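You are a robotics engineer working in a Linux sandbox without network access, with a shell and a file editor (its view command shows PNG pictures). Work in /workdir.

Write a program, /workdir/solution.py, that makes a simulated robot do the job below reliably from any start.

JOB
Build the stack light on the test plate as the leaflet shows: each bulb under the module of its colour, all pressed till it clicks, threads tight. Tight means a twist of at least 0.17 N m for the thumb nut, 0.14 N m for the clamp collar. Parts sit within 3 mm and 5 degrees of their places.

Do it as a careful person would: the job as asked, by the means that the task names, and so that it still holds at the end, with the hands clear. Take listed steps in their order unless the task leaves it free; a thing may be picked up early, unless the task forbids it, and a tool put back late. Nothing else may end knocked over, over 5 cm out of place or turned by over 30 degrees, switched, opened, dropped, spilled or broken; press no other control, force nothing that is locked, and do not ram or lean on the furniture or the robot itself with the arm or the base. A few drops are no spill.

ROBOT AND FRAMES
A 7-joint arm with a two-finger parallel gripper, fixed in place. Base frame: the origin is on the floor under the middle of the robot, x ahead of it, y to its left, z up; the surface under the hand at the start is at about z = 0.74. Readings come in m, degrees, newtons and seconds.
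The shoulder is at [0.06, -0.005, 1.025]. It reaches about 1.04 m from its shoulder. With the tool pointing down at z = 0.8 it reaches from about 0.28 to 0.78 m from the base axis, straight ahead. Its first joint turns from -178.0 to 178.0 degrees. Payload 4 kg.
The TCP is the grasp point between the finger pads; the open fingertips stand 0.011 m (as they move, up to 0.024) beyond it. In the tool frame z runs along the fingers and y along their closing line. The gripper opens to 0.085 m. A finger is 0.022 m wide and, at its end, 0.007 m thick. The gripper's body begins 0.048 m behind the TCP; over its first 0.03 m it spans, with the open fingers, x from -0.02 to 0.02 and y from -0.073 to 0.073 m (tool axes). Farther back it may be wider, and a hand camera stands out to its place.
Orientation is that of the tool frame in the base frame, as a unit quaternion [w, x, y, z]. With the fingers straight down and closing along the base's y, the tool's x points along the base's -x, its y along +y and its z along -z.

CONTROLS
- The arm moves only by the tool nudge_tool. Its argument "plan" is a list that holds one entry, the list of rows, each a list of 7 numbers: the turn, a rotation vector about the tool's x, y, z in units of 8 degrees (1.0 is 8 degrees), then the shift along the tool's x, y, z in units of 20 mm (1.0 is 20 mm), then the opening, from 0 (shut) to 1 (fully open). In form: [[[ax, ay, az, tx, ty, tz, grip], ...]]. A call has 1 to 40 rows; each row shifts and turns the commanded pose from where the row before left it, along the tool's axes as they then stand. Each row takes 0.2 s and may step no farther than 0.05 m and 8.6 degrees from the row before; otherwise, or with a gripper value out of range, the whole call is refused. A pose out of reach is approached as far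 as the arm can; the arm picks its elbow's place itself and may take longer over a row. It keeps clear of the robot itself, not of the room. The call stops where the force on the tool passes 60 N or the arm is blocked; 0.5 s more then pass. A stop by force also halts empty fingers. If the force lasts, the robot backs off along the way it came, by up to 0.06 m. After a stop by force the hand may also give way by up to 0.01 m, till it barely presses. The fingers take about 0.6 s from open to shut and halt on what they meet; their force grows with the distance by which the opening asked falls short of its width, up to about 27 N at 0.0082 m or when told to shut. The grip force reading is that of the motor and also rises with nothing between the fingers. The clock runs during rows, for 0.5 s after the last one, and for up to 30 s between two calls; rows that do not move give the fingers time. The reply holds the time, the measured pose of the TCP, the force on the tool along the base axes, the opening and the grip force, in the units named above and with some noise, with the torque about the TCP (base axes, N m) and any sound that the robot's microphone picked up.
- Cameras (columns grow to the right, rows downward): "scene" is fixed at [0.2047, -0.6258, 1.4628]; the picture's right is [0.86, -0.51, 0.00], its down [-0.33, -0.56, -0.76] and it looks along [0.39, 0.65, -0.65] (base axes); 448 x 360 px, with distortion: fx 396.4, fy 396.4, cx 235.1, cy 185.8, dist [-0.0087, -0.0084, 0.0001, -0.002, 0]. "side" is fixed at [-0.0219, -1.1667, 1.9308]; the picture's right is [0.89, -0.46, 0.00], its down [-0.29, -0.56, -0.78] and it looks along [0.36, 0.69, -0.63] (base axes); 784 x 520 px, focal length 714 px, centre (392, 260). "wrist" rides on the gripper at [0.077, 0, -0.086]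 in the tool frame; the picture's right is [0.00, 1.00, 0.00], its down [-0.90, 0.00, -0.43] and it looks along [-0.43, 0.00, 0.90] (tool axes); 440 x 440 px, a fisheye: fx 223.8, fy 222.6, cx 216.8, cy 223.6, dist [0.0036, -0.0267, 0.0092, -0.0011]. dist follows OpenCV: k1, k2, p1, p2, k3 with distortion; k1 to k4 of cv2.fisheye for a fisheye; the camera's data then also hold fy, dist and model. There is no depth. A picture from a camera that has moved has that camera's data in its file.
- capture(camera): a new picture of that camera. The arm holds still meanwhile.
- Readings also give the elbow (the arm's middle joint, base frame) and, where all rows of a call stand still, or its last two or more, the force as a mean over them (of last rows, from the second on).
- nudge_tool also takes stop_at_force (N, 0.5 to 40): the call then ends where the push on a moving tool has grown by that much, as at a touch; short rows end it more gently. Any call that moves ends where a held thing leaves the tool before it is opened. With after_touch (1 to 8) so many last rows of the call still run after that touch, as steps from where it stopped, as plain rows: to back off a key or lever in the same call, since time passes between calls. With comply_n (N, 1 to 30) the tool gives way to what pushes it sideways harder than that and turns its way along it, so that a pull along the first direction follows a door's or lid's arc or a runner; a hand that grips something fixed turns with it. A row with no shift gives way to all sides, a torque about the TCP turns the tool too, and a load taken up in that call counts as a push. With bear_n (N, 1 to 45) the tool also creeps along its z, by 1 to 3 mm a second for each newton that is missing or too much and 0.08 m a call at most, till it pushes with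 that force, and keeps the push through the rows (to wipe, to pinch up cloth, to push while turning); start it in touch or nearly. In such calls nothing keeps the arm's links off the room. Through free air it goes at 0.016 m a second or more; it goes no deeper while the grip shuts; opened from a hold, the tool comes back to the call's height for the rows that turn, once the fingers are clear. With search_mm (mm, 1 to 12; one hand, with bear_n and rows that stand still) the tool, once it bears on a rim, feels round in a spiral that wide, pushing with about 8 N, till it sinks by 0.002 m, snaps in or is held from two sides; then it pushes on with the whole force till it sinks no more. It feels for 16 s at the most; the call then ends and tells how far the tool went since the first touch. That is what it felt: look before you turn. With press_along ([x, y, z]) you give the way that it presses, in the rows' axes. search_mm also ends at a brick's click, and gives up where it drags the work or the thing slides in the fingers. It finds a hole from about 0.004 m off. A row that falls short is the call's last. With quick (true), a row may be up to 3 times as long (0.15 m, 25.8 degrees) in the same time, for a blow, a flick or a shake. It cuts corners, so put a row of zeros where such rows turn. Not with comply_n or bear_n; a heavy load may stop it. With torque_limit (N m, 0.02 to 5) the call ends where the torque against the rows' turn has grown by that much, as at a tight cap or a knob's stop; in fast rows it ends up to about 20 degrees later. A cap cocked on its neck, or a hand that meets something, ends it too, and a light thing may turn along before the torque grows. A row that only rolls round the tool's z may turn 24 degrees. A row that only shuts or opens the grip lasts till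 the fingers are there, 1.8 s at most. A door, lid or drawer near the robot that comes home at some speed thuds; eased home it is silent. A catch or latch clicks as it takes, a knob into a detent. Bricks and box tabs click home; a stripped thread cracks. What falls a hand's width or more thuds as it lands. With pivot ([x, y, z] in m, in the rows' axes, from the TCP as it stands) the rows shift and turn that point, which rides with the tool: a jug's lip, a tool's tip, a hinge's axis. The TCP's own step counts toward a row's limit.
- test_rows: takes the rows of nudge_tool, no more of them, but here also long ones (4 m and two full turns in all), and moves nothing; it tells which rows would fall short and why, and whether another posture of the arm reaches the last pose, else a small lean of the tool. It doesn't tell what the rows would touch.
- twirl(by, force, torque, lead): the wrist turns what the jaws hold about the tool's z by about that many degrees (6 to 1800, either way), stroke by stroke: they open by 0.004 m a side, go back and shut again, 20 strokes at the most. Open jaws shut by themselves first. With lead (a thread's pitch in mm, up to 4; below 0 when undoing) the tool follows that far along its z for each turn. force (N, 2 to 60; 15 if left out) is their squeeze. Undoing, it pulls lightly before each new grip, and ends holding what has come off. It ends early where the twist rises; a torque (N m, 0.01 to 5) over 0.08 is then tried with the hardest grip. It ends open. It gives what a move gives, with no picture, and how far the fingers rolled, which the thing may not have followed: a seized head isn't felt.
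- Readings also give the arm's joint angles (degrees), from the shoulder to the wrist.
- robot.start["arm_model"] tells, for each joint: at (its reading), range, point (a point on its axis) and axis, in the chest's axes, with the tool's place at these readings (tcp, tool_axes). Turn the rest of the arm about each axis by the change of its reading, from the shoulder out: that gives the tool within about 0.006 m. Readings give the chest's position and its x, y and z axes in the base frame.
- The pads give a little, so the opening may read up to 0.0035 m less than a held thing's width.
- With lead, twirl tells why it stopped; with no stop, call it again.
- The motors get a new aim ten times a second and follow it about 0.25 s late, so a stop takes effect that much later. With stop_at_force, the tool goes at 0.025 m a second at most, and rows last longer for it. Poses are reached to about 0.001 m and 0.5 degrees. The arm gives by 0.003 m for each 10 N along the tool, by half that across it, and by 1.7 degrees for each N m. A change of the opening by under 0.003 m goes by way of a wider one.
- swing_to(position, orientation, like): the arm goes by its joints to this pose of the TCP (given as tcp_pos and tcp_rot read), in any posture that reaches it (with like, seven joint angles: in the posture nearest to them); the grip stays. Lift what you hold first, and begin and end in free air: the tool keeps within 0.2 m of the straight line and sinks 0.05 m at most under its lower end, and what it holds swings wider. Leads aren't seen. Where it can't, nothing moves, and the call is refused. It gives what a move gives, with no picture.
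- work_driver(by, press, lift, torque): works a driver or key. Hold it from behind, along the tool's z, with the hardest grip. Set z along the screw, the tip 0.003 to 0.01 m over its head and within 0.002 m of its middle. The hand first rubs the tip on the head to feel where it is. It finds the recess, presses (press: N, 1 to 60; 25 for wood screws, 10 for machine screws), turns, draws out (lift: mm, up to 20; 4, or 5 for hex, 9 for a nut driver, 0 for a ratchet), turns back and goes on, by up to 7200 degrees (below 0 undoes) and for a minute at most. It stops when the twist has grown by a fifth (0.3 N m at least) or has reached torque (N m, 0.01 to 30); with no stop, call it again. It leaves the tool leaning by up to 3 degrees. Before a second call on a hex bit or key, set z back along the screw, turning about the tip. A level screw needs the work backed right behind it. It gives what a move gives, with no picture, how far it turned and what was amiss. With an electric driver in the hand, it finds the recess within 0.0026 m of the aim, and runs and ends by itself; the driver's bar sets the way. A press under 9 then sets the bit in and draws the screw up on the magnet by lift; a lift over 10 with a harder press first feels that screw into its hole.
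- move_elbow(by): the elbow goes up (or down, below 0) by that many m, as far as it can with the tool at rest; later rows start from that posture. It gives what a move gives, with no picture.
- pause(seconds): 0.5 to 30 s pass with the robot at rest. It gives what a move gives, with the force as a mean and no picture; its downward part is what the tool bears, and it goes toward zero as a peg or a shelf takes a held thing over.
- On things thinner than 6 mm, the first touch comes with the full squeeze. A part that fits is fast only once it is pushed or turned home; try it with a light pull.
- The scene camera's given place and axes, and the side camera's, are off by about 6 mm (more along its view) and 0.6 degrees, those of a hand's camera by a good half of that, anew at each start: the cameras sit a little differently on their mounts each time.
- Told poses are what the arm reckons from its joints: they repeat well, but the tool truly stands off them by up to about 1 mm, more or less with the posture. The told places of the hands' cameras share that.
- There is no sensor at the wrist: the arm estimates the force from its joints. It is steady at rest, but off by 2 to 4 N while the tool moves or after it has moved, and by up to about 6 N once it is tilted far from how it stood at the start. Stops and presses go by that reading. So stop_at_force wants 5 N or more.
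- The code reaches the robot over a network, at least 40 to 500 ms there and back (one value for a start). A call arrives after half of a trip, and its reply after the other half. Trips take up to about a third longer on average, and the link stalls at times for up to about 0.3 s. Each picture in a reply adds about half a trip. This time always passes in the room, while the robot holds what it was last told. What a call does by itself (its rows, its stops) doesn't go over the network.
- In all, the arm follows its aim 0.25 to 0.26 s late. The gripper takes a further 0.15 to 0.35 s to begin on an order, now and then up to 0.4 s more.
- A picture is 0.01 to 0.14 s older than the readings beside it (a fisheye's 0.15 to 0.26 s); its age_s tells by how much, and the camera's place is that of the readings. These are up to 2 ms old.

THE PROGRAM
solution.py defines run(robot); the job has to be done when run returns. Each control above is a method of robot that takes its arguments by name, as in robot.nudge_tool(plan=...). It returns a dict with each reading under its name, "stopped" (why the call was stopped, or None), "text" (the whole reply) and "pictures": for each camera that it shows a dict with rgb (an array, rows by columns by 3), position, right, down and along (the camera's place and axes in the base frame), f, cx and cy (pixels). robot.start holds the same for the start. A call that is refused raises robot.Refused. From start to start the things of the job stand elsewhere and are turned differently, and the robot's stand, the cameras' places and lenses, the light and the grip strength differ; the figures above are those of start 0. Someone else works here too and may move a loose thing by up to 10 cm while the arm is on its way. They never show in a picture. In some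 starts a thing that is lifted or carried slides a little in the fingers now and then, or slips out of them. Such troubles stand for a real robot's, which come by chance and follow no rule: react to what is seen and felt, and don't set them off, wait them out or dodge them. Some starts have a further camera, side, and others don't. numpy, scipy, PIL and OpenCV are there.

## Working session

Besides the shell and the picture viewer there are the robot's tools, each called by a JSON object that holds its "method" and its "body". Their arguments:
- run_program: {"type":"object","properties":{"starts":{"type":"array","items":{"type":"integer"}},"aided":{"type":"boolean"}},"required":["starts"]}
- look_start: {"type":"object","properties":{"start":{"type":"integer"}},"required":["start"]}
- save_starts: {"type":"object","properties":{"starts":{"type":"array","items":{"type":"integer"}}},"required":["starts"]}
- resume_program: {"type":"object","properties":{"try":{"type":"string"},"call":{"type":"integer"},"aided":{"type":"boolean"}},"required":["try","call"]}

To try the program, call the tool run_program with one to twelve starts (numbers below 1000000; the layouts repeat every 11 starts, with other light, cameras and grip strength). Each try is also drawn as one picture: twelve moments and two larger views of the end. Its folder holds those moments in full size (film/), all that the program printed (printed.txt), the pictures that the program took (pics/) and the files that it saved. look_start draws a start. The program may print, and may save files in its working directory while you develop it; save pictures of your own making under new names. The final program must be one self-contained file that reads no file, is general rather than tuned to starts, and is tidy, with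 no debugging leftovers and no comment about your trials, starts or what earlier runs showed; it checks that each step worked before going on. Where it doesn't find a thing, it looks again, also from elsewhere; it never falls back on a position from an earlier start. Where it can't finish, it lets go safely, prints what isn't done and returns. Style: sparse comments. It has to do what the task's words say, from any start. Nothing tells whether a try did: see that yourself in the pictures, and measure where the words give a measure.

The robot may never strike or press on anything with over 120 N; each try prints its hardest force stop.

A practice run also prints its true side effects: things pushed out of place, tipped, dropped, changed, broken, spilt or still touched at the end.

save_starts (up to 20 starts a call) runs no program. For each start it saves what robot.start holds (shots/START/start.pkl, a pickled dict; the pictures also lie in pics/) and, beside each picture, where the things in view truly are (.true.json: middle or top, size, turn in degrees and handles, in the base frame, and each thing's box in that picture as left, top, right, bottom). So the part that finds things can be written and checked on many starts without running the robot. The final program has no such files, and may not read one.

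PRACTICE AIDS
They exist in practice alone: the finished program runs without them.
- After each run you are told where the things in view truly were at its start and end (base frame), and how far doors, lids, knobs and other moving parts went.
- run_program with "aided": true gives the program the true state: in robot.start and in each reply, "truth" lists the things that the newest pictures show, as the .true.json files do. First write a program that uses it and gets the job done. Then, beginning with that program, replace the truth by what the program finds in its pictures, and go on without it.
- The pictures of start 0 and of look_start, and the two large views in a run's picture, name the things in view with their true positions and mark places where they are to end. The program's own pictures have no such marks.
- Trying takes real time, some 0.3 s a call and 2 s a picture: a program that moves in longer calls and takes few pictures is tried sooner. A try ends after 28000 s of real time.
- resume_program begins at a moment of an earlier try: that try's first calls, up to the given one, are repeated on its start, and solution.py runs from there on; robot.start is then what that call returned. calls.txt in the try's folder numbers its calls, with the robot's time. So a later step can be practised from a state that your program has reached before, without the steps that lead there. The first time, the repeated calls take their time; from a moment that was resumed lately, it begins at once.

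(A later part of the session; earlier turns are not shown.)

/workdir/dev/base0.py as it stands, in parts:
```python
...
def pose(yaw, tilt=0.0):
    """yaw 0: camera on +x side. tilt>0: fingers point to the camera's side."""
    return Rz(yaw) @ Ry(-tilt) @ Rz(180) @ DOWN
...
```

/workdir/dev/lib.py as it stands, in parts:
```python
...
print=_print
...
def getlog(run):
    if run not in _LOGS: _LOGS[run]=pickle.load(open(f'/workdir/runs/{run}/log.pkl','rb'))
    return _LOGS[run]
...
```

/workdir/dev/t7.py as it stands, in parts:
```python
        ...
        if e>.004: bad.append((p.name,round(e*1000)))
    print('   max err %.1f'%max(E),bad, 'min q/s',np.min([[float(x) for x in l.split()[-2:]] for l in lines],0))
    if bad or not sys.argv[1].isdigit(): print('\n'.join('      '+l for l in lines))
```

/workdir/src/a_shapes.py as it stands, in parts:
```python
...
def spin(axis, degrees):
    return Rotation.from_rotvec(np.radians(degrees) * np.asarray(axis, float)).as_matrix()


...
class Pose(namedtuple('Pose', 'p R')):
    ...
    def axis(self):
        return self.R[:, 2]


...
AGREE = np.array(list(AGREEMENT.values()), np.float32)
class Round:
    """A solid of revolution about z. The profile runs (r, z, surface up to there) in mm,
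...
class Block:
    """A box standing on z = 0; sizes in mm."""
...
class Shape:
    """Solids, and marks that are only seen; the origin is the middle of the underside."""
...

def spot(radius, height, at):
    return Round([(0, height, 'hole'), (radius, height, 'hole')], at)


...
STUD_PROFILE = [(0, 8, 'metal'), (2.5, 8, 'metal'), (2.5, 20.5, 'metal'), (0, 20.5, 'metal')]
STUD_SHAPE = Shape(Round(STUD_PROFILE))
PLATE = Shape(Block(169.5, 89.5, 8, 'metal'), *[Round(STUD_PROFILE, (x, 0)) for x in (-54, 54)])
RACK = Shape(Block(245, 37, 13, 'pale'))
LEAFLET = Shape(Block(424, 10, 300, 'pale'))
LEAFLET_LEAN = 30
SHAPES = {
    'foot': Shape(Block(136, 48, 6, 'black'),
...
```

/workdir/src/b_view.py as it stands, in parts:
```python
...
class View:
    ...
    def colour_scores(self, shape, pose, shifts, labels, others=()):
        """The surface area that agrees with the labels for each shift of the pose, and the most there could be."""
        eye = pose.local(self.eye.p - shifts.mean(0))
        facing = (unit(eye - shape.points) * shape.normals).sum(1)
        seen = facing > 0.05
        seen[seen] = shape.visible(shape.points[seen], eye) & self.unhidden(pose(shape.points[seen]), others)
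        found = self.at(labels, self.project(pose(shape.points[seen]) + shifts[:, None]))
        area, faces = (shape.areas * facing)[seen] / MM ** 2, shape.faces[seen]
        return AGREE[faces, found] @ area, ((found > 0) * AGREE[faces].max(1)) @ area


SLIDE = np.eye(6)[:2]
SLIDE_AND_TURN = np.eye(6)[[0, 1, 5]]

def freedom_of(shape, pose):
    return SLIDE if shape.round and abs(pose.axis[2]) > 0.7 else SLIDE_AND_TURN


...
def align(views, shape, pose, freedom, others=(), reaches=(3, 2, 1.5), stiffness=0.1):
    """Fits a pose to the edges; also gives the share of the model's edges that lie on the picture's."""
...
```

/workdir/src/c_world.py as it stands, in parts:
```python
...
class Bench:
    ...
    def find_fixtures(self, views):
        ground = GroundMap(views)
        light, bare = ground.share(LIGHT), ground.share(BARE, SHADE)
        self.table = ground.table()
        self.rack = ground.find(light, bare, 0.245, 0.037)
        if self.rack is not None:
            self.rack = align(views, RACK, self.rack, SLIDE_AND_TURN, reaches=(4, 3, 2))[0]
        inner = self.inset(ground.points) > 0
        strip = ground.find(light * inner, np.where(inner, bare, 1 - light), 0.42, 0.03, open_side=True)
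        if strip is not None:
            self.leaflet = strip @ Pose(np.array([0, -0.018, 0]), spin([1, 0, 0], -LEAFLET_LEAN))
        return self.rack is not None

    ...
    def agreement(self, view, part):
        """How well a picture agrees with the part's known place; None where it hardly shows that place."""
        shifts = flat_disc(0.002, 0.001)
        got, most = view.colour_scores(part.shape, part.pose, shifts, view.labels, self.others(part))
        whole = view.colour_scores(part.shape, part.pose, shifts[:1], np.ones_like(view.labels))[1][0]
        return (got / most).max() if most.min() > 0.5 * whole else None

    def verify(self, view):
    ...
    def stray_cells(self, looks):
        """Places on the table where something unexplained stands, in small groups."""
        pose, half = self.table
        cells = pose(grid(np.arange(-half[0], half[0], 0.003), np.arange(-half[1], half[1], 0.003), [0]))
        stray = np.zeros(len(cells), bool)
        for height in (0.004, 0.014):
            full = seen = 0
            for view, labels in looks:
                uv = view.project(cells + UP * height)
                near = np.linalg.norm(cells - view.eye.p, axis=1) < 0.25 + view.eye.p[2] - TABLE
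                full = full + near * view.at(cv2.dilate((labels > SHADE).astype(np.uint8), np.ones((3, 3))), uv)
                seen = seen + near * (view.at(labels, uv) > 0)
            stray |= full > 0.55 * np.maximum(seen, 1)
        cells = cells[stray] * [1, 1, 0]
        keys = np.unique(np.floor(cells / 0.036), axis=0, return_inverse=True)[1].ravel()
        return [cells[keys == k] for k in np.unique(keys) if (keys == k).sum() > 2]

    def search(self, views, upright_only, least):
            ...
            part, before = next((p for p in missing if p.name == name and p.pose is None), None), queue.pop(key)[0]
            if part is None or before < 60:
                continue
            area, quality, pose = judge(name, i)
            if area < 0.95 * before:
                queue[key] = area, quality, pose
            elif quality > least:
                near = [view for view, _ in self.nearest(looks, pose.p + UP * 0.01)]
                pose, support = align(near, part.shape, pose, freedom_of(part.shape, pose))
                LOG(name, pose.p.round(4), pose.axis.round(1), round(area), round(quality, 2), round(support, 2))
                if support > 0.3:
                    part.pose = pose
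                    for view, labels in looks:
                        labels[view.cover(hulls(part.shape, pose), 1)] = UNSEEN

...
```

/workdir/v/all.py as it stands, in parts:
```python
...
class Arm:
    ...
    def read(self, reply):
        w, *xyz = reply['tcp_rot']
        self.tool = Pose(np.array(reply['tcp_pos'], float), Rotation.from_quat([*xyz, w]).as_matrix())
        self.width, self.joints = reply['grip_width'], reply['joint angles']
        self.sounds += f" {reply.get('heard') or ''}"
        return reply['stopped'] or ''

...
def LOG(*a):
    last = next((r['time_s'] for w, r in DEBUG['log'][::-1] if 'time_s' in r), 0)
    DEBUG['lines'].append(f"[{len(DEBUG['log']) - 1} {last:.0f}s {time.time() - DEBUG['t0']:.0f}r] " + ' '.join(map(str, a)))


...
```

View /workdir/start0/pics/000_side.png

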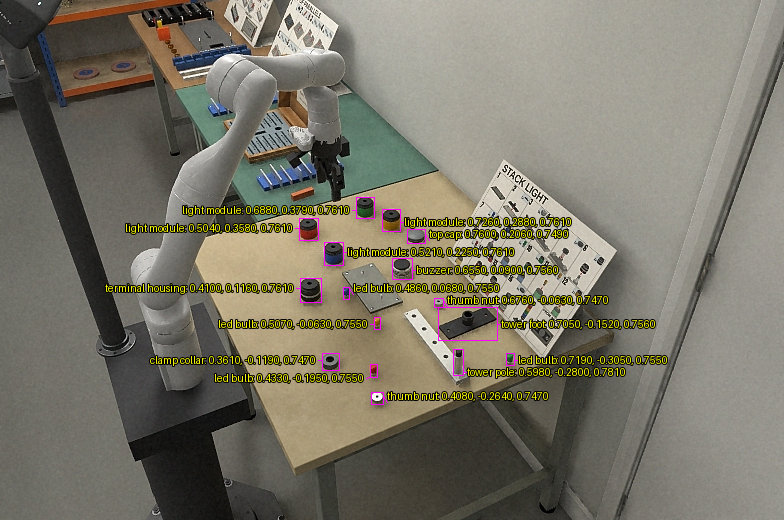

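```bash
cd /workdir; for s in 1 4; do grep -v "^\[[0-9]* [0-9]*s [0-9]*r\] \(nut\|foot\|pole\|collar\|housing\|cap\|buzzer\|red\|blue\|green\|amber\) " runs/008_start$s/dbg.txt | sed -n '/===== pole/,$p' | head -75; echo; done
```

```text
[98 513s 604r] ===== pole
[98 513s 605r] grip pole True 0 0
[100 517s 608r]   sight pole [-2.2  0.7  0. ] 0.58 0.9564019775869473
[102 520s 611r]   sight pole [ 0.7 -0.8  0. ] 0.53 0.6995111681891659
[105 524s 615r]   hold [-0.6  0.2 34.1] 0.38 0.018
[108 529s 622r]   in hand [ 0.95 -0.34  0.  ] 0.5 0.018
[108 529s 622r]   host [-0.57  0.83  0.  ] 0.54
[111 535s 626r]   aim [ 0.02 -0.28 26.91]
[112 538s 629r]   gap 0.0 [0.42 0.02 0.01] snap
[115 541s 634r]   seen gap -0.19 0.66
[115 541s 634r] ===== collar
[115 541s 634r] grip collar True 0 0
[117 545s 637r]   sight collar [-0.5 -0.   0. ] 0.66 0.9497647845829977
[119 549s 640r]   sight collar [ 0.1 -0.2  0. ] 0.61 0.9748779925814206
[122 553s 645r]   hold [-0.2  0.3 18.7] 0.69 0.0367
[125 559s 653r]   in hand [ 0.19 -0.14  0.  ] 0.8 0.0367
[125 559s 653r]   host [-0.55 -0.65  0.  ] 0.0
[129 566s 660r]   aim [-0.19  0.92 31.3 ]
[130 568s 663r]   gap 28.7 [ 0.41  0.42 28.7 ] 
[132 589s 696r]   searched 1.2 [-0.09 -1.08  1.2 ] 
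[133 656s 759r]   twirl  31.9 0.0552 
[135 659s 763r]   seen gap -2.87 0.46
[137 680s 781r]   twirl the twist at the wrist rose to the torque asked for 31.4 0.0548 
[139 683s 784r]   seen gap -3.29 0.39
[140 685s 785r] ===== housing
[140 685s 785r] grip housing True 0 0
[143 691s 789r]   sight housing [-0.1 -1.   0. ] 0.61 0.778758855628948
[145 695s 792r]   sight housing [ 0.6 -0.1  0. ] 0.56 0.6545365246065844
[147 698s 796r]   hold [-0.2  0.2 18.1] 0.59 0.0484
[150 703s 802r]   in hand [ 0.04 -0.    0.  ] 0.6 0.0484
[150 703s 802r]   host [-2.  0.  0.] 0.0
[153 709s 809r]   aim [ 0.27 -0.02 14.8 ]
[154 711s 812r]   gap 0.3 [ 0.27 -0.42  0.3 ] snap
[157 714s 816r]   seen gap 0.22 0.63
[157 714s 816r] ===== blue bulb
[157 714s 816r] grip amber bulb False 0 0
[160 719s 821r]   sight amber bulb [-0.2 -0.3  0. ] 0.54 0.9522561894942897
[162 723s 824r]   sight amber bulb [ 0.3 -0.   0. ] 0.63 0.8695866411142769
[165 726s 827r]   hold [ 0.   0.2 25.4] 0.49 0.0149
[169 737s 836r]   put down True [ 0.4 -0.1 -0.1]
[170 739s 837r] grip blue bulb False -1 0
[173 742s 840r]   sight blue bulb [-0.1 -1.2  0. ] 0.66 0.9514388125840383
[175 746s 844r]   sight blue bulb [ 0.  -0.6  0. ] 0.45 0.970058434261647
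[177 748s 847r]   hold [-0.5  0.4 18.4] 0.45 0.0149
[181 761s 857r]   put down True [-0.1  0.1 -0.7]
[182 763s 858r] grip blue bulb False -90 -40
[185 767s 861r]   sight blue bulb [1.8 0.6 0. ] 0.72 0.8996480290180513
[187 771s 869r]   sight blue bulb [-1.2  3.2  0. ] 0.67 None
[190 775s 872r]   hold [ 5.5  0.2 21.7] 0.23 0.0149
[194 788s 883r]   put down True [ 0.2  0.1 -2.9]
[195 790s 884r] grip blue bulb True 0 0
[199 799s 889r]   sight blue bulb [-1.2  1.2  0. ] 0.61 0.8624476833565524
[201 802s 892r]   sight blue bulb [ 0.9 -0.2  0. ] 0.53 0.8828048745453089
[204 806s 896r]   hold [ 0.9  0.7 20.8] 0.43 0.0149
[208 813s 902r]   in hand [ 0.11 -0.13  0.01] 0.49 0.0149
[208 813s 902r]   host [-0.29 -0.51  0.  ] 0.44
[211 818s 906r]   aim [ 0.25  0.12 10.8 ]
[212 820s 908r]   gap 0.1 [ 0.05 -0.38  0.1 ] snap
[215 824s 911r]   seen gap -9.0 0.0
[215 824s 911r] PRINT the blue bulb is not on its seat; trying again
[273 916s 1009r] PRINT stopped: the blue bulb was not found
[275 920s 1013r] PRINT not done: the blue bulb is not fitted; the blue module is not fitted; the green bulb is not fitted; the green module is not fitted; the amber bulb is not fitted; the amber module is not fitted; the red bulb is not fitted; the red module is not fitted; the buzzer is not fitted; the cap is not fitted

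[97 470s 552r] ===== pole
[97 470s 552r] grip pole True 0 0
[99 473s 555r]   sight pole [-1. -0.  0.] 0.7 0.9729541007849952
[101 476s 558r]   sight pole [ 0.3 -0.   0. ] 0.63 0.8305440933515672
[103 477s 560r]   hold [-0.1  0.5 35.1] 0.58 0.0175
[106 482s 564r]   in hand [ 1.    0.03 -0.  ] 0.64 0.0175
[106 482s 564r]   host [0.79 0.88 0.  ] 0.63
[109 486s 567r]   aim [ 0.25  0.35 27.4 ]
[110 489s 569r]   gap 2.2 [ 0.45 -1.05  2.2 ] snap
[113 492s 574r]   in hand [-0.01 -0.04 -0.  ] 0.64 0.0175
[113 492s 574r]   host [ 0.18 -0.29  0.  ] 0.55
[116 496s 578r]   aim [ 0.26 -0.91 27.1 ]
[117 499s 582r]   gap 2.2 [ 0.16 -0.51  2.2 ] snap
[120 502s 587r]   in hand [ 0.05 -0.01  0.  ] 0.59 0.0175
[120 502s 587r]   host [0.16 0.07 0.  ] 0.54
[123 506s 591r]   aim [-0.15  0.43 27.3 ]
[124 509s 594r]   gap 3.3 [ 0.15 -0.47  3.3 ] 
[126 512s 597r]   searched 1.9 [ 0.15 -0.77  1.9 ] snap
[129 515s 600r]   seen gap -0.27 0.46
[129 515s 600r] ===== collar
[129 515s 600r] grip collar True 0 0
[131 518s 603r]   sight collar [-0.  -0.2  0. ] 0.77 0.9581352175199294
[133 521s 606r]   sight collar [-0.2 -0.4  0. ] 0.72 0.9407182596501861
[135 523s 608r]   hold [-0.5  0.4 18.4] 0.78 0.0374
[138 527s 616r]   in hand [ 0.1  -0.02 -0.  ] 0.81 0.0374
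[138 527s 616r]   host [-1.87  0.09  0.  ] 0.42
[142 534s 622r]   aim [ 0.32 -0.49 30.8 ]
[143 537s 625r]   gap 0.2 [ 0.62 -0.59  0.2 ] 
[144 602s 689r]   twirl  31.8 0.0563 
[146 605s 692r]   seen gap -6.34 0.34
[148 624s 707r]   twirl the twist at the wrist rose to the torque asked for 27.9 0.057 
[150 626s 709r]   seen gap -6.9 0.34
[151 627s 710r] ===== housing
[151 627s 710r] grip housing True 0 28
[154 634s 714r]   sight housing [-0.8 -0.5  0. ] 0.64 0.9113329226016217
[156 636s 716r]   sight housing [0.1 0.2 0. ] 0.69 0.8914499893279973
[158 639s 718r]   hold [-3.6  0.1 20.9] 0.61 0.0493
[161 644s 725r]   in hand [0.08 0.1  0.04] 0.57 0.0493
[161 644s 725r]   host [-2.  0.  0.] 0.0
[164 649s 729r]   aim [-0.04 -0.02 15.3 ]
[165 651s 731r]   gap 0.3 [ 1.26 -0.82  0.3 ] snap
[168 654s 734r]   seen gap -10.51 0.31
[168 654s 734r] ===== blue bulb
[168 654s 734r] grip blue bulb True 0 0
[172 660s 738r]   sight blue bulb [-0.4  0.4  0. ] 0.66 0.8608742494691208
[174 663s 740r]   sight blue bulb [-0.2 -0.2  0. ] 0.66 0.8135114407448627
[176 665s 742r]   hold [-0.5 -0.1 21.6] 0.45 0.0147
[179 670s 748r]   in hand [-0.12  0.52  0.  ] 0.67 0.0147
[179 670s 748r]   host [ 1.8  -0.38  0.  ] 0.66
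[182 674s 751r]   aim [ 0.45  0.38 11.2 ]
[183 676s 754r]   gap 0.1 [-0.45 -0.22  0.1 ] snap
[186 679s 757r]   seen gap -9.0 0.0
[186 679s 757r] PRINT the blue bulb is not on its seat; trying again
[246 752s 828r] PRINT stopped: the blue bulb was not found
[249 755s 831r] PRINT not done: the blue bulb is not fitted; the blue module is not fitted; the green bulb is not fitted; the green module is not fitted; the amber bulb is not fitted; the amber module is not fitted; the red bulb is not fitted; the red module is not fitted; the buzzer is not fitted; the cap is not fitted
```

```bash
cd /workdir; cat > /tmp/q.py <<'E'
exec(open('dev/lib.py').read())
for run in ('008_start1','008_start4'):
    log=getlog(run)
    for i,(w,r) in enumerate(log):
        if w.startswith('twirl'): print(run,i,{k:v for k,v in r.items() if k not in ('text','pictures','truth','elbow','chest position','chest axes','tcp_rot')})
    print([ (k, type(v)) for k,v in next(r for w,r in log if w.startswith('capture')).items()])
print(next(r for w,r in log if w.startswith('capture'))['text'])
print([r for w,r in log if w.startswith('twirl')][3]['text'])
E
python3 /tmp/q.py
```

```text
008_start1 61 {'stopped': None, 'time_s': 195.2, 'tcp_pos': [0.5582, 0.0667, 0.7868], 'force': [-0.7, 1.1, 2.1], 'mean force': [-0.78, 0.71, 1.88], 'moment': [-0.23, -0.12, 0.15], 'grip_width': 0.0352, 'gripper_force': 0.0, 'joint angles': [37.2, 52.6, 50.8, 95.7, -48.1, 55.5, -168.8], 'fingers rolled': 930.0, 'strokes': 6}
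008_start1 65 {'stopped': None, 'time_s': 263.9, 'tcp_pos': [0.5581, 0.0665, 0.7862], 'force': [-0.1, 0.9, 2.1], 'mean force': [-0.11, 0.83, 2.14], 'moment': [-0.18, 0.02, -0.09], 'grip_width': 0.0352, 'gripper_force': 0.0, 'joint angles': [35.9, 52.0, 48.5, 95.0, -45.9, 55.0, -170.2], 'fingers rolled': 930.0, 'strokes': 6}
008_start1 69 {'stopped': 'the twist at the wrist rose to the torque asked for', 'time_s': 313.4, 'tcp_pos': [0.5585, 0.066, 0.7833], 'force': [0.5, 0.1, 2.6], 'mean force': [0.42, -0.07, 2.52], 'moment': [-0.09, 0.18, -0.04], 'grip_width': 0.0352, 'gripper_force': 0.0, 'joint angles': [19.5, 45.0, 19.6, 94.6, -20.0, 43.9, -92.1], 'fingers rolled': 506.0, 'strokes': 5}
008_start1 87 {'stopped': None, 'time_s': 403.5, 'tcp_pos': [0.5577, 0.1746, 0.7863], 'force': [0.4, 1.0, 3.3], 'mean force': [0.22, 1.21, 3.13], 'moment': [-0.18, 0.09, -0.12], 'grip_width': 0.0352, 'gripper_force': 0.1, 'joint angles': [44.6, 52.4, 44.3, 90.0, -42.0, 54.8, -163.8], 'fingers rolled': 910.0, 'strokes': 6}
008_start1 91 {'stopped': None, 'time_s': 471.7, 'tcp_pos': [0.5591, 0.1745, 0.7835], 'force': [-0.1, 0.2, 2.8], 'mean force': [-0.35, -0.13, 2.75], 'moment': [-0.09, 0.04, -0.08], 'grip_width': 0.0367, 'gripper_force': 0.1, 'joint angles': [42.5, 52.0, 41.7, 89.7, -41.2, 54.3, -164.4], 'fingers rolled': 910.0, 'strokes': 6}
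008_start1 95 {'stopped': 'the twist at the wrist rose to the torque asked for', 'time_s': 508.4, 'tcp_pos': [0.5586, 0.1746, 0.7832], 'force': [0.4, 1.3, 2.6], 'mean force': [0.45, 1.36, 2.58], 'moment': [-0.32, -0.06, 0.03], 'grip_width': 0.0367, 'gripper_force': 0.0, 'joint angles': [29.0, 47.2, 16.3, 88.5, -15.9, 46.8, -120.0], 'fingers rolled': 332.0, 'strokes': 4}
008_start1 133 {'stopped': None, 'time_s': 656.1, 'tcp_pos': [0.5582, 0.1198, 0.7981], 'force': [0.0, -1.1, 2.5], 'mean force': [0.1, -0.72, 2.65], 'moment': [0.06, 0.08, -0.1], 'grip_width': 0.0552, 'gripper_force': 0.1, 'joint angles': [41.4, 50.3, 47.4, 94.6, -44.3, 53.7, -167.3], 'fingers rolled': 930.0, 'strokes': 6}
008_start1 137 {'stopped': 'the twist at the wrist rose to the torque asked for', 'time_s': 680.5, 'tcp_pos': [0.5583, 0.1194, 0.7976], 'force': [-0.7, 0.9, 3.3], 'mean force': [-0.81, 0.95, 3.44], 'moment': [-0.19, 0.01, 0.02], 'grip_width': 0.0548, 'gripper_force': 0.2, 'joint angles': [25.3, 44.5, 19.7, 91.9, -18.9, 46.9, -128.2], 'fingers rolled': 173.0, 'strokes': 3}
[('stopped', <class 'NoneType'>), ('text', <class 'str'>), ('taken', <class 'str'>), ('truth', <class 'list'>), ('pictures', <class 'dict'>)]
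008_start4 61 {'stopped': None, 'time_s': 175.6, 'tcp_pos': [0.5585, -0.0346, 0.7831], 'force': [1.8, 0.3, 0.6], 'mean force': [1.44, 0.12, 0.65], 'moment': [-0.07, 0.16, -0.3], 'grip_width': 0.0353, 'gripper_force': 0.0, 'joint angles': [26.0, 53.8, 52.4, 95.9, -50.2, 57.0, -166.9], 'fingers rolled': 920.0, 'strokes': 6}
008_start4 65 {'stopped': None, 'time_s': 242.5, 'tcp_pos': [0.5583, -0.0347, 0.7836], 'force': [1.6, 0.6, 0.2], 'mean force': [1.35, 0.44, 0.86], 'moment': [-0.09, 0.23, -0.23], 'grip_width': 0.0357, 'gripper_force': 0.1, 'joint angles': [24.8, 52.5, 49.7, 95.9, -47.8, 55.3, -168.7], 'fingers rolled': 920.0, 'strokes': 6}
008_start4 69 {'stopped': 'the twist at the wrist rose to the torque asked for', 'time_s': 278.2, 'tcp_pos': [0.5587, -0.0347, 0.7816], 'force': [1.1, -0.1, 1.0], 'mean force': [1.19, -0.04, 1.11], 'moment': [-0.04, 0.07, -0.14], 'grip_width': 0.0364, 'gripper_force': 0.0, 'joint angles': [10.7, 45.6, 24.4, 95.4, -25.4, 44.7, -118.6], 'fingers rolled': 313.0, 'strokes': 4}
008_start4 86 {'stopped': None, 'time_s': 362.4, 'tcp_pos': [0.5592, 0.0733, 0.7844], 'force': [1.1, -0.3, -0.5], 'mean force': [1.15, 0.01, -0.04], 'moment': [-0.01, 0.19, -0.27], 'grip_width': 0.0353, 'gripper_force': 0.1, 'joint angles': [35.1, 51.6, 46.6, 94.8, -45.5, 54.5, -166.2], 'fingers rolled': 920.0, 'strokes': 6}
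008_start4 90 {'stopped': None, 'time_s': 429.9, 'tcp_pos': [0.5583, 0.0736, 0.7828], 'force': [0.9, 0.7, 0.2], 'mean force': [0.99, 0.87, -0.15], 'moment': [-0.08, 0.11, -0.22], 'grip_width': 0.0367, 'gripper_force': 0.1, 'joint angles': [34.9, 51.4, 46.1, 95.3, -45.5, 53.5, -165.7], 'fingers rolled': 920.0, 'strokes': 6}
008_start4 94 {'stopped': 'the twist at the wrist rose to the torque asked for', 'time_s': 465.9, 'tcp_pos': [0.5586, 0.0737, 0.782], 'force': [1.2, -0.3, 1.3], 'mean force': [1.23, -0.48, 1.38], 'moment': [0.11, 0.04, -0.36], 'grip_width': 0.0364, 'gripper_force': 0.1, 'joint angles': [16.6, 44.8, 13.7, 93.9, -14.2, 43.3, -100.8], 'fingers rolled': 342.0, 'strokes': 4}
008_start4 144 {'stopped': None, 'time_s': 602.0, 'tcp_pos': [0.5596, 0.019, 0.7977], 'force': [2.3, 0.7, 0.7], 'mean force': [1.76, 0.93, 0.6], 'moment': [-0.03, 0.3, -0.28], 'grip_width': 0.0563, 'gripper_force': 0.1, 'joint angles': [31.1, 50.7, 49.2, 95.4, -44.7, 55.6, -167.2], 'fingers rolled': 920.0, 'strokes': 6}
008_start4 148 {'stopped': 'the twist at the wrist rose to the torque asked for', 'time_s': 623.8, 'tcp_pos': [0.5594, 0.0185, 0.7938], 'force': [1.9, 1.1, -0.2], 'mean force': [2.36, 0.5, -0.03], 'moment': [-0.15, 0.23, -0.23], 'grip_width': 0.057, 'gripper_force': 0.1, 'joint angles': [-9.4, 44.8, -18.6, 93.4, 18.7, 45.2, -110.8], 'fingers rolled': 141.0, 'strokes': 3}
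[('stopped', <class 'NoneType'>), ('text', <class 'str'>), ('taken', <class 'str'>), ('truth', <class 'list'>), ('pictures', <class 'dict'>)]
taken
time_s: 362.4
tcp_pos: [0.5592, 0.0733, 0.7844]
tcp_rot: [-0.003, 0.132, 0.991, 0.007]
force: [1.1, -0.3, -0.5]
mean force: [1.15, 0.01, -0.04]
moment: [-0.01, 0.19, -0.27]
grip_width: 0.0353
gripper_force: 0.1
joint angles: [35.1, 51.6, 46.6, 94.8, -45.5, 54.5, -166.2]
elbow: [0.3369, 0.185, 1.2822]
chest position: [0.0001, -0.0, 1.0247]
chest axes: [[1.0, 0.0, 0.0], [0.0, 1.0, 0.0], [0.0, 0.0, 1.0]]
fingers rolled: 920.0
strokes: 6
```

```bash
cd /workdir; python3 - <<'E'
import re
def sub(f,a,b,n=1):
    s=open(f).read(); assert s.count(a)>=1,(f,a); open(f,'w').write(s.replace(a,b) if n==0 else s.replace(a,b,n))
A='src/a_shapes.py'
sub(A,"STUD_SHAPE = Shape(Round(STUD_PROFILE))\n","")
sub(A,"""LEAFLET = Shape(Block(424, 10, 300, 'pale'))
LEAFLET_LEAN = 30
""","LEAFLET = Tent()\n")
sub(A,'''def spot(radius''','''class Tent:
    """A card folded to a triangle; the origin is the middle of its front edge, and y points to its back."""
    radius, height = 0.37, 0.26

    def __init__(self):
        self.solids = [self]

    def hull(self):
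        return np.array([(x, y, z) for x in (-0.212, 0.212) for y, z in ((0, 0), (0.15, self.height), (0.3, 0))])

    def distance(self, points):
        end = np.abs(points[..., 0]) - 0.212
        slope = (np.abs(points[..., 1] - 0.15) - 0.15) * 0.866 + points[..., 2] * 0.5
        return np.hypot(np.maximum(end, 0), np.maximum(slope, 0)) + np.minimum(np.maximum(end, slope), 0)


def spot(radius''')
C='src/c_world.py'
sub(C,"self.leaflet = strip @ Pose(np.array([0, -0.018, 0]), spin([1, 0, 0], -LEAFLET_LEAN))","self.leaflet = Pose(strip([0, -0.023, 0]), strip.R)")
sub(C,"""        stray = np.zeros(len(cells), bool)
""","""        cells = cells[np.linalg.norm(cells[:, :2], axis=1) < 0.88]
        stray = np.zeros(len(cells), bool)
""")
sub(C,"""                pose, support = align(near, part.shape, pose, freedom_of(part.shape, pose))
                LOG(name, pose.p.round(4), pose.axis.round(1), round(area), round(quality, 2), round(support, 2))
                if support > 0.3:
""","""                pose, support = align(near, part.shape, pose, freedom_of(part.shape, pose))
                share = area / np.mean([view.full_score(part.shape, pose) for view in near] or [np.inf])
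                LOG(name, pose.p.round(4), pose.axis.round(1), round(area), round(share, 2), round(quality, 2), round(support, 2))
                if support > 0.3 and share > 0.3:
""")
sub(C,"""        whole = view.colour_scores(part.shape, part.pose, shifts[:1], np.ones_like(view.labels))[1][0]
        return (got / most).max() if most.min() > 0.5 * whole else None
""","""        return (got / most).max() if most.min() > 0.5 * view.full_score(part.shape, part.pose) else None
""")
B='src/b_view.py'
sub(B,"""((found > 0) * AGREE[faces].max(1)) @ area
""","""((found > 0) * AGREE[faces].max(1)) @ area

    def full_score(self, shape, pose):
        return self.colour_scores(shape, pose, np.zeros((1, 3)), np.ones_like(self.labels))[1][0]
""")
E
sed -i "s/np.min(\[\[float(x) for x in l.split()\[-2:\]\] for l in lines\],0)/np.min([[float(x) for x in l.split()[-3:]] for l in lines if not l.startswith('pole')],0)/" dev/t7.py
(python3 dev/t7.py 0 > v/o0.txt 2>&1 &  python3 dev/t7.py 1 > v/o1.txt 2>&1; wait); cat v/o0.txt v/o1.txt
```

```text
007_start0 t 3 8 17 [-2.  2.] [-2.  2.] [-0.3 -1.7 -2.  -8.5  0.6  2.2] rack [  39. -252.] 89.9 leaf [ 223. -190.] 0 table [30.  2.] [0.404 0.396] 90.0
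   max err 3.1 [] min q/s [0.49 0.63 0.4 ]
006_start2 t 3 7 16 [6. 6.] [2. 2.] [ 0.9 -0.9 -1.1 -5.1 -3.8  0.8] rack [  41. -253.] 90.1 leaf [ 223. -194.] 0 table [32.  2.] [0.398 0.404] 0.0
   max err 2.4 [] min q/s [0.53 0.66 0.54]
006_start4 t 2 5 14 [2. 0.] [2. 0.] [ 1.3 -0.8 -1.3 -4.3 -6.5  3.9] rack [  39. -254.] 89.6 leaf [ 187. -190.] 6 table [32. -0.] [0.4063 0.3973] 89.6
   max err 9000.0 [('housing', 9000), ('green module', 4)] min q/s [0.6  0.71 0.54]
      pole [ 0.5969 -0.3315  0.744 ] 0.65 0.57
      foot [0.3775 0.0505 0.74  ] [0. 0. 1.] 4467 0.79 0.87 0.77
      amber module [0.4604 0.1711 0.74  ] [0. 0. 1.] 2554 0.79 0.92 0.71
      blue module [0.544  0.2949 0.74  ] [0. 0. 1.] 2347 0.75 0.79 0.56
      red module [0.6728 0.2119 0.74  ] [0. 0. 1.] 2315 0.75 0.87 0.62
      green module [0.3435 0.2388 0.74  ] [0. 0. 1.] 2306 0.72 0.71 0.54
      cap [0.7517 0.3034 0.74  ] [0. 0. 1.] 1691 0.95 0.95 0.74
      buzzer [0.6808 0.04   0.74  ] [0. 0. 1.] 1654 0.8 0.85 0.7
      collar [ 0.4533 -0.2439  0.74  ] [0. 0. 1.] 911 0.83 0.85 0.67
      blue bulb [ 0.4443 -0.3366  0.74  ] [0. 0. 1.] 454 0.82 0.82 0.72
      amber bulb [ 0.5431 -0.2626  0.74  ] [0. 0. 1.] 412 0.76 0.81 0.54
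      red bulb [ 0.6165 -0.3788  0.74  ] [0. 0. 1.] 375 0.67 0.89 0.68
      nut [ 0.4649 -0.0797  0.74  ] [0. 0. 1.] 354 0.93 0.99 0.72
      nut [0.6033 0.2023 0.74  ] [0. 0. 1.] 350 0.93 0.93 0.71
      green bulb [ 0.3769 -0.1298  0.74  ] [0. 0. 1.] 330 0.6 0.74 0.57
007_start6 t 2 5 15 [6. 2.] [2. 2.] [-0.3 -1.3 -1.  -6.2  1.   2.3] rack [  42. -252.] 90.0 leaf [ 219. -198.] 0 table [34. -0.] [0.406 0.396] 90.0
   max err 4.2 [('nut', 4)] min q/s [0.6  0.73 0.48]
      pole [ 0.6005 -0.1803  0.744 ] 0.73 0.52
      foot [0.802  0.2623 0.74  ] [0. 0. 1.] 4514 0.9 0.87 0.59
      green module [0.7349 0.3715 0.74  ] [0. 0. 1.] 2626 0.8 0.82 0.5
      blue module [0.4098 0.406  0.74  ] [0. 0. 1.] 2551 0.8 0.83 0.56
      red module [0.5695 0.4665 0.74  ] [0. 0. 1.] 2441 0.78 0.77 0.62
      amber module [0.5694 0.3181 0.74  ] [0. 0. 1.] 2025 0.68 0.89 0.55
      cap [0.6314 0.1871 0.74  ] [0. 0. 1.] 1793 0.98 0.99 0.66
      buzzer [0.4141 0.1885 0.74  ] [0. 0. 1.] 1476 0.71 0.76 0.55
      housing [0.4808 0.0389 0.74  ] [0. 0. 1.] 1394 0.6 0.79 0.51
      collar [0.5628 0.0015 0.74  ] [0. 0. 1.] 955 0.82 0.87 0.54
      red bulb [0.4453 0.2754 0.74  ] [0. 0. 1.] 468 0.85 0.84 0.64
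      amber bulb [ 0.6825 -0.022   0.74  ] [0. 0. 1.] 436 0.8 0.86 0.63
      blue bulb [0.6701 0.0443 0.74  ] [0. 0. 1.] 406 0.76 0.76 0.67
      green bulb [ 0.6296 -0.1078  0.74  ] [0. 0. 1.] 388 0.74 0.73 0.6
      nut [ 0.5178 -0.1048  0.74  ] [0. 0. 1.] 280 0.81 0.85 0.48
      nut [0.7349 0.1515 0.74  ] [0. 0. 1.] 274 0.79 0.88 0.56
007_start8 t 3 6 17 [2. 6.] [2. 2.] [ 0.  -1.9 -1.3 -8.6  0.1 -0.1] rack [  40. -253.] 89.9 leaf [ 215. -173.] -3 table [31. -2.] [0.4066 0.3965] 89.6
   max err 1.9 [] min q/s [0.52 0.73 0.49]
007_start10 t 3 7 19 [ 4. -2.] [0. 2.] [-0.1  0.  -0.8 -0.9  0.6  2.6] rack [  39. -253.] 89.9 leaf [ 221. -198.] 0 table [31. -0.] [0.4047 0.3972] 89.6
   max err 2.7 [] min q/s [0.66 0.66 0.53]
006_start1 t 3 7 19 [2. 0.] [-2.  0.] [-0.7 -0.3 -1.3 -3.   2.4  4.1] rack [  39. -252.] 89.8 leaf [ 223. -192.] 0 table [34. -0.] [0.396 0.404] 0.0
   max err 2.3 [] min q/s [0.39 0.68 0.47]
006_start3 t 3 6 16 [4. 4.] [0. 0.] [-0.6 -1.7 -1.8 -8.3  2.7  2.3] rack [  40. -253.] 89.8 leaf [ 197. -124.] 0 table [32. -0.] [0.396 0.404] 0.0
   max err 3.0 [] min q/s [0.62 0.71 0.55]
007_start5 t 2 5 16 [ 6. -2.] [2. 2.] [ 0.4 -1.9 -1.4 -9.4 -1.9  3.5] rack [  40. -253.] 89.8 leaf [ 211. -194.] 0 table [32. -0.] [0.406 0.398] 90.0
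   max err 9000.0 [('buzzer', 9000)] min q/s [0.55 0.61 0.44]
      pole [ 0.5975 -0.1803  0.744 ] 0.74 0.46
      foot [ 0.6978 -0.0543  0.74  ] [0. 0. 1.] 3527 0.65 0.8 0.44
      red module [0.3185 0.4268 0.74  ] [0. 0. 1.] 2609 0.78 0.77 0.51
      amber module [0.426  0.4039 0.74  ] [0. 0. 1.] 2565 0.82 0.83 0.45
      green module [0.3241 0.2725 0.74  ] [0. 0. 1.] 1895 0.57 0.69 0.55
      blue module [0.5378 0.5204 0.74  ] [0. 0. 1.] 1884 0.55 0.61 0.55
      cap [0.726  0.3483 0.74  ] [0. 0. 1.] 1507 0.91 0.93 0.57
      housing [0.5165 0.3639 0.74  ] [0. 0. 1.] 1373 0.58 0.65 0.51
      collar [ 0.5224 -0.2051  0.74  ] [0. 0. 1.] 780 0.69 0.79 0.58
      blue bulb [0.7151 0.1333 0.74  ] [0. 0. 1.] 458 0.82 0.83 0.58
      red bulb [ 0.4338 -0.1101  0.74  ] [0. 0. 1.] 427 0.86 0.86 0.56
      green bulb [0.6611 0.3684 0.74  ] [0. 0. 1.] 382 0.7 0.7 0.52
      amber bulb [0.3468 0.0022 0.74  ] [0. 0. 1.] 358 0.71 0.71 0.6
      nut [0.4081 0.0863 0.74  ] [0. 0. 1.] 297 0.83 0.87 0.56
      nut [0.429  0.2628 0.74  ] [0. 0. 1.] 294 0.8 0.93 0.77
007_start7 t 2 5 16 [2. 4.] [2. 4.] [ 0.1 -0.2 -0.5 -1.7 -0.9  2.9] rack [  41. -252.] 90.1 leaf [ 183. -190.] 6 table [34.  2.] [0.406 0.396] 90.0
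   max err 3.3 [] min q/s [0.58 0.72 0.64]
007_start9 t 2 6 15 [2. 2.] [-2.  2.] [-0.5 -0.5 -1.1 -3.4  2.3  0.8] rack [  40. -253.] 89.9 leaf [ 223. -198.] 0 table [32. -0.] [0.406 0.398] 90.0
   max err 1.6 [] min q/s [0.42 0.72 0.49]
007_start12 t 2 6 18 [ 2. -4.] [-2.  0.] [-0.3  0.1 -1.1 -1.1  1.   3.2] rack [  40. -253.] 90.0 leaf [ 223. -184.] 0 table [34. -0.] [0.404 0.396] 90.0
   max err 1.8 [] min q/s [0.42 0.74 0.5 ]
```

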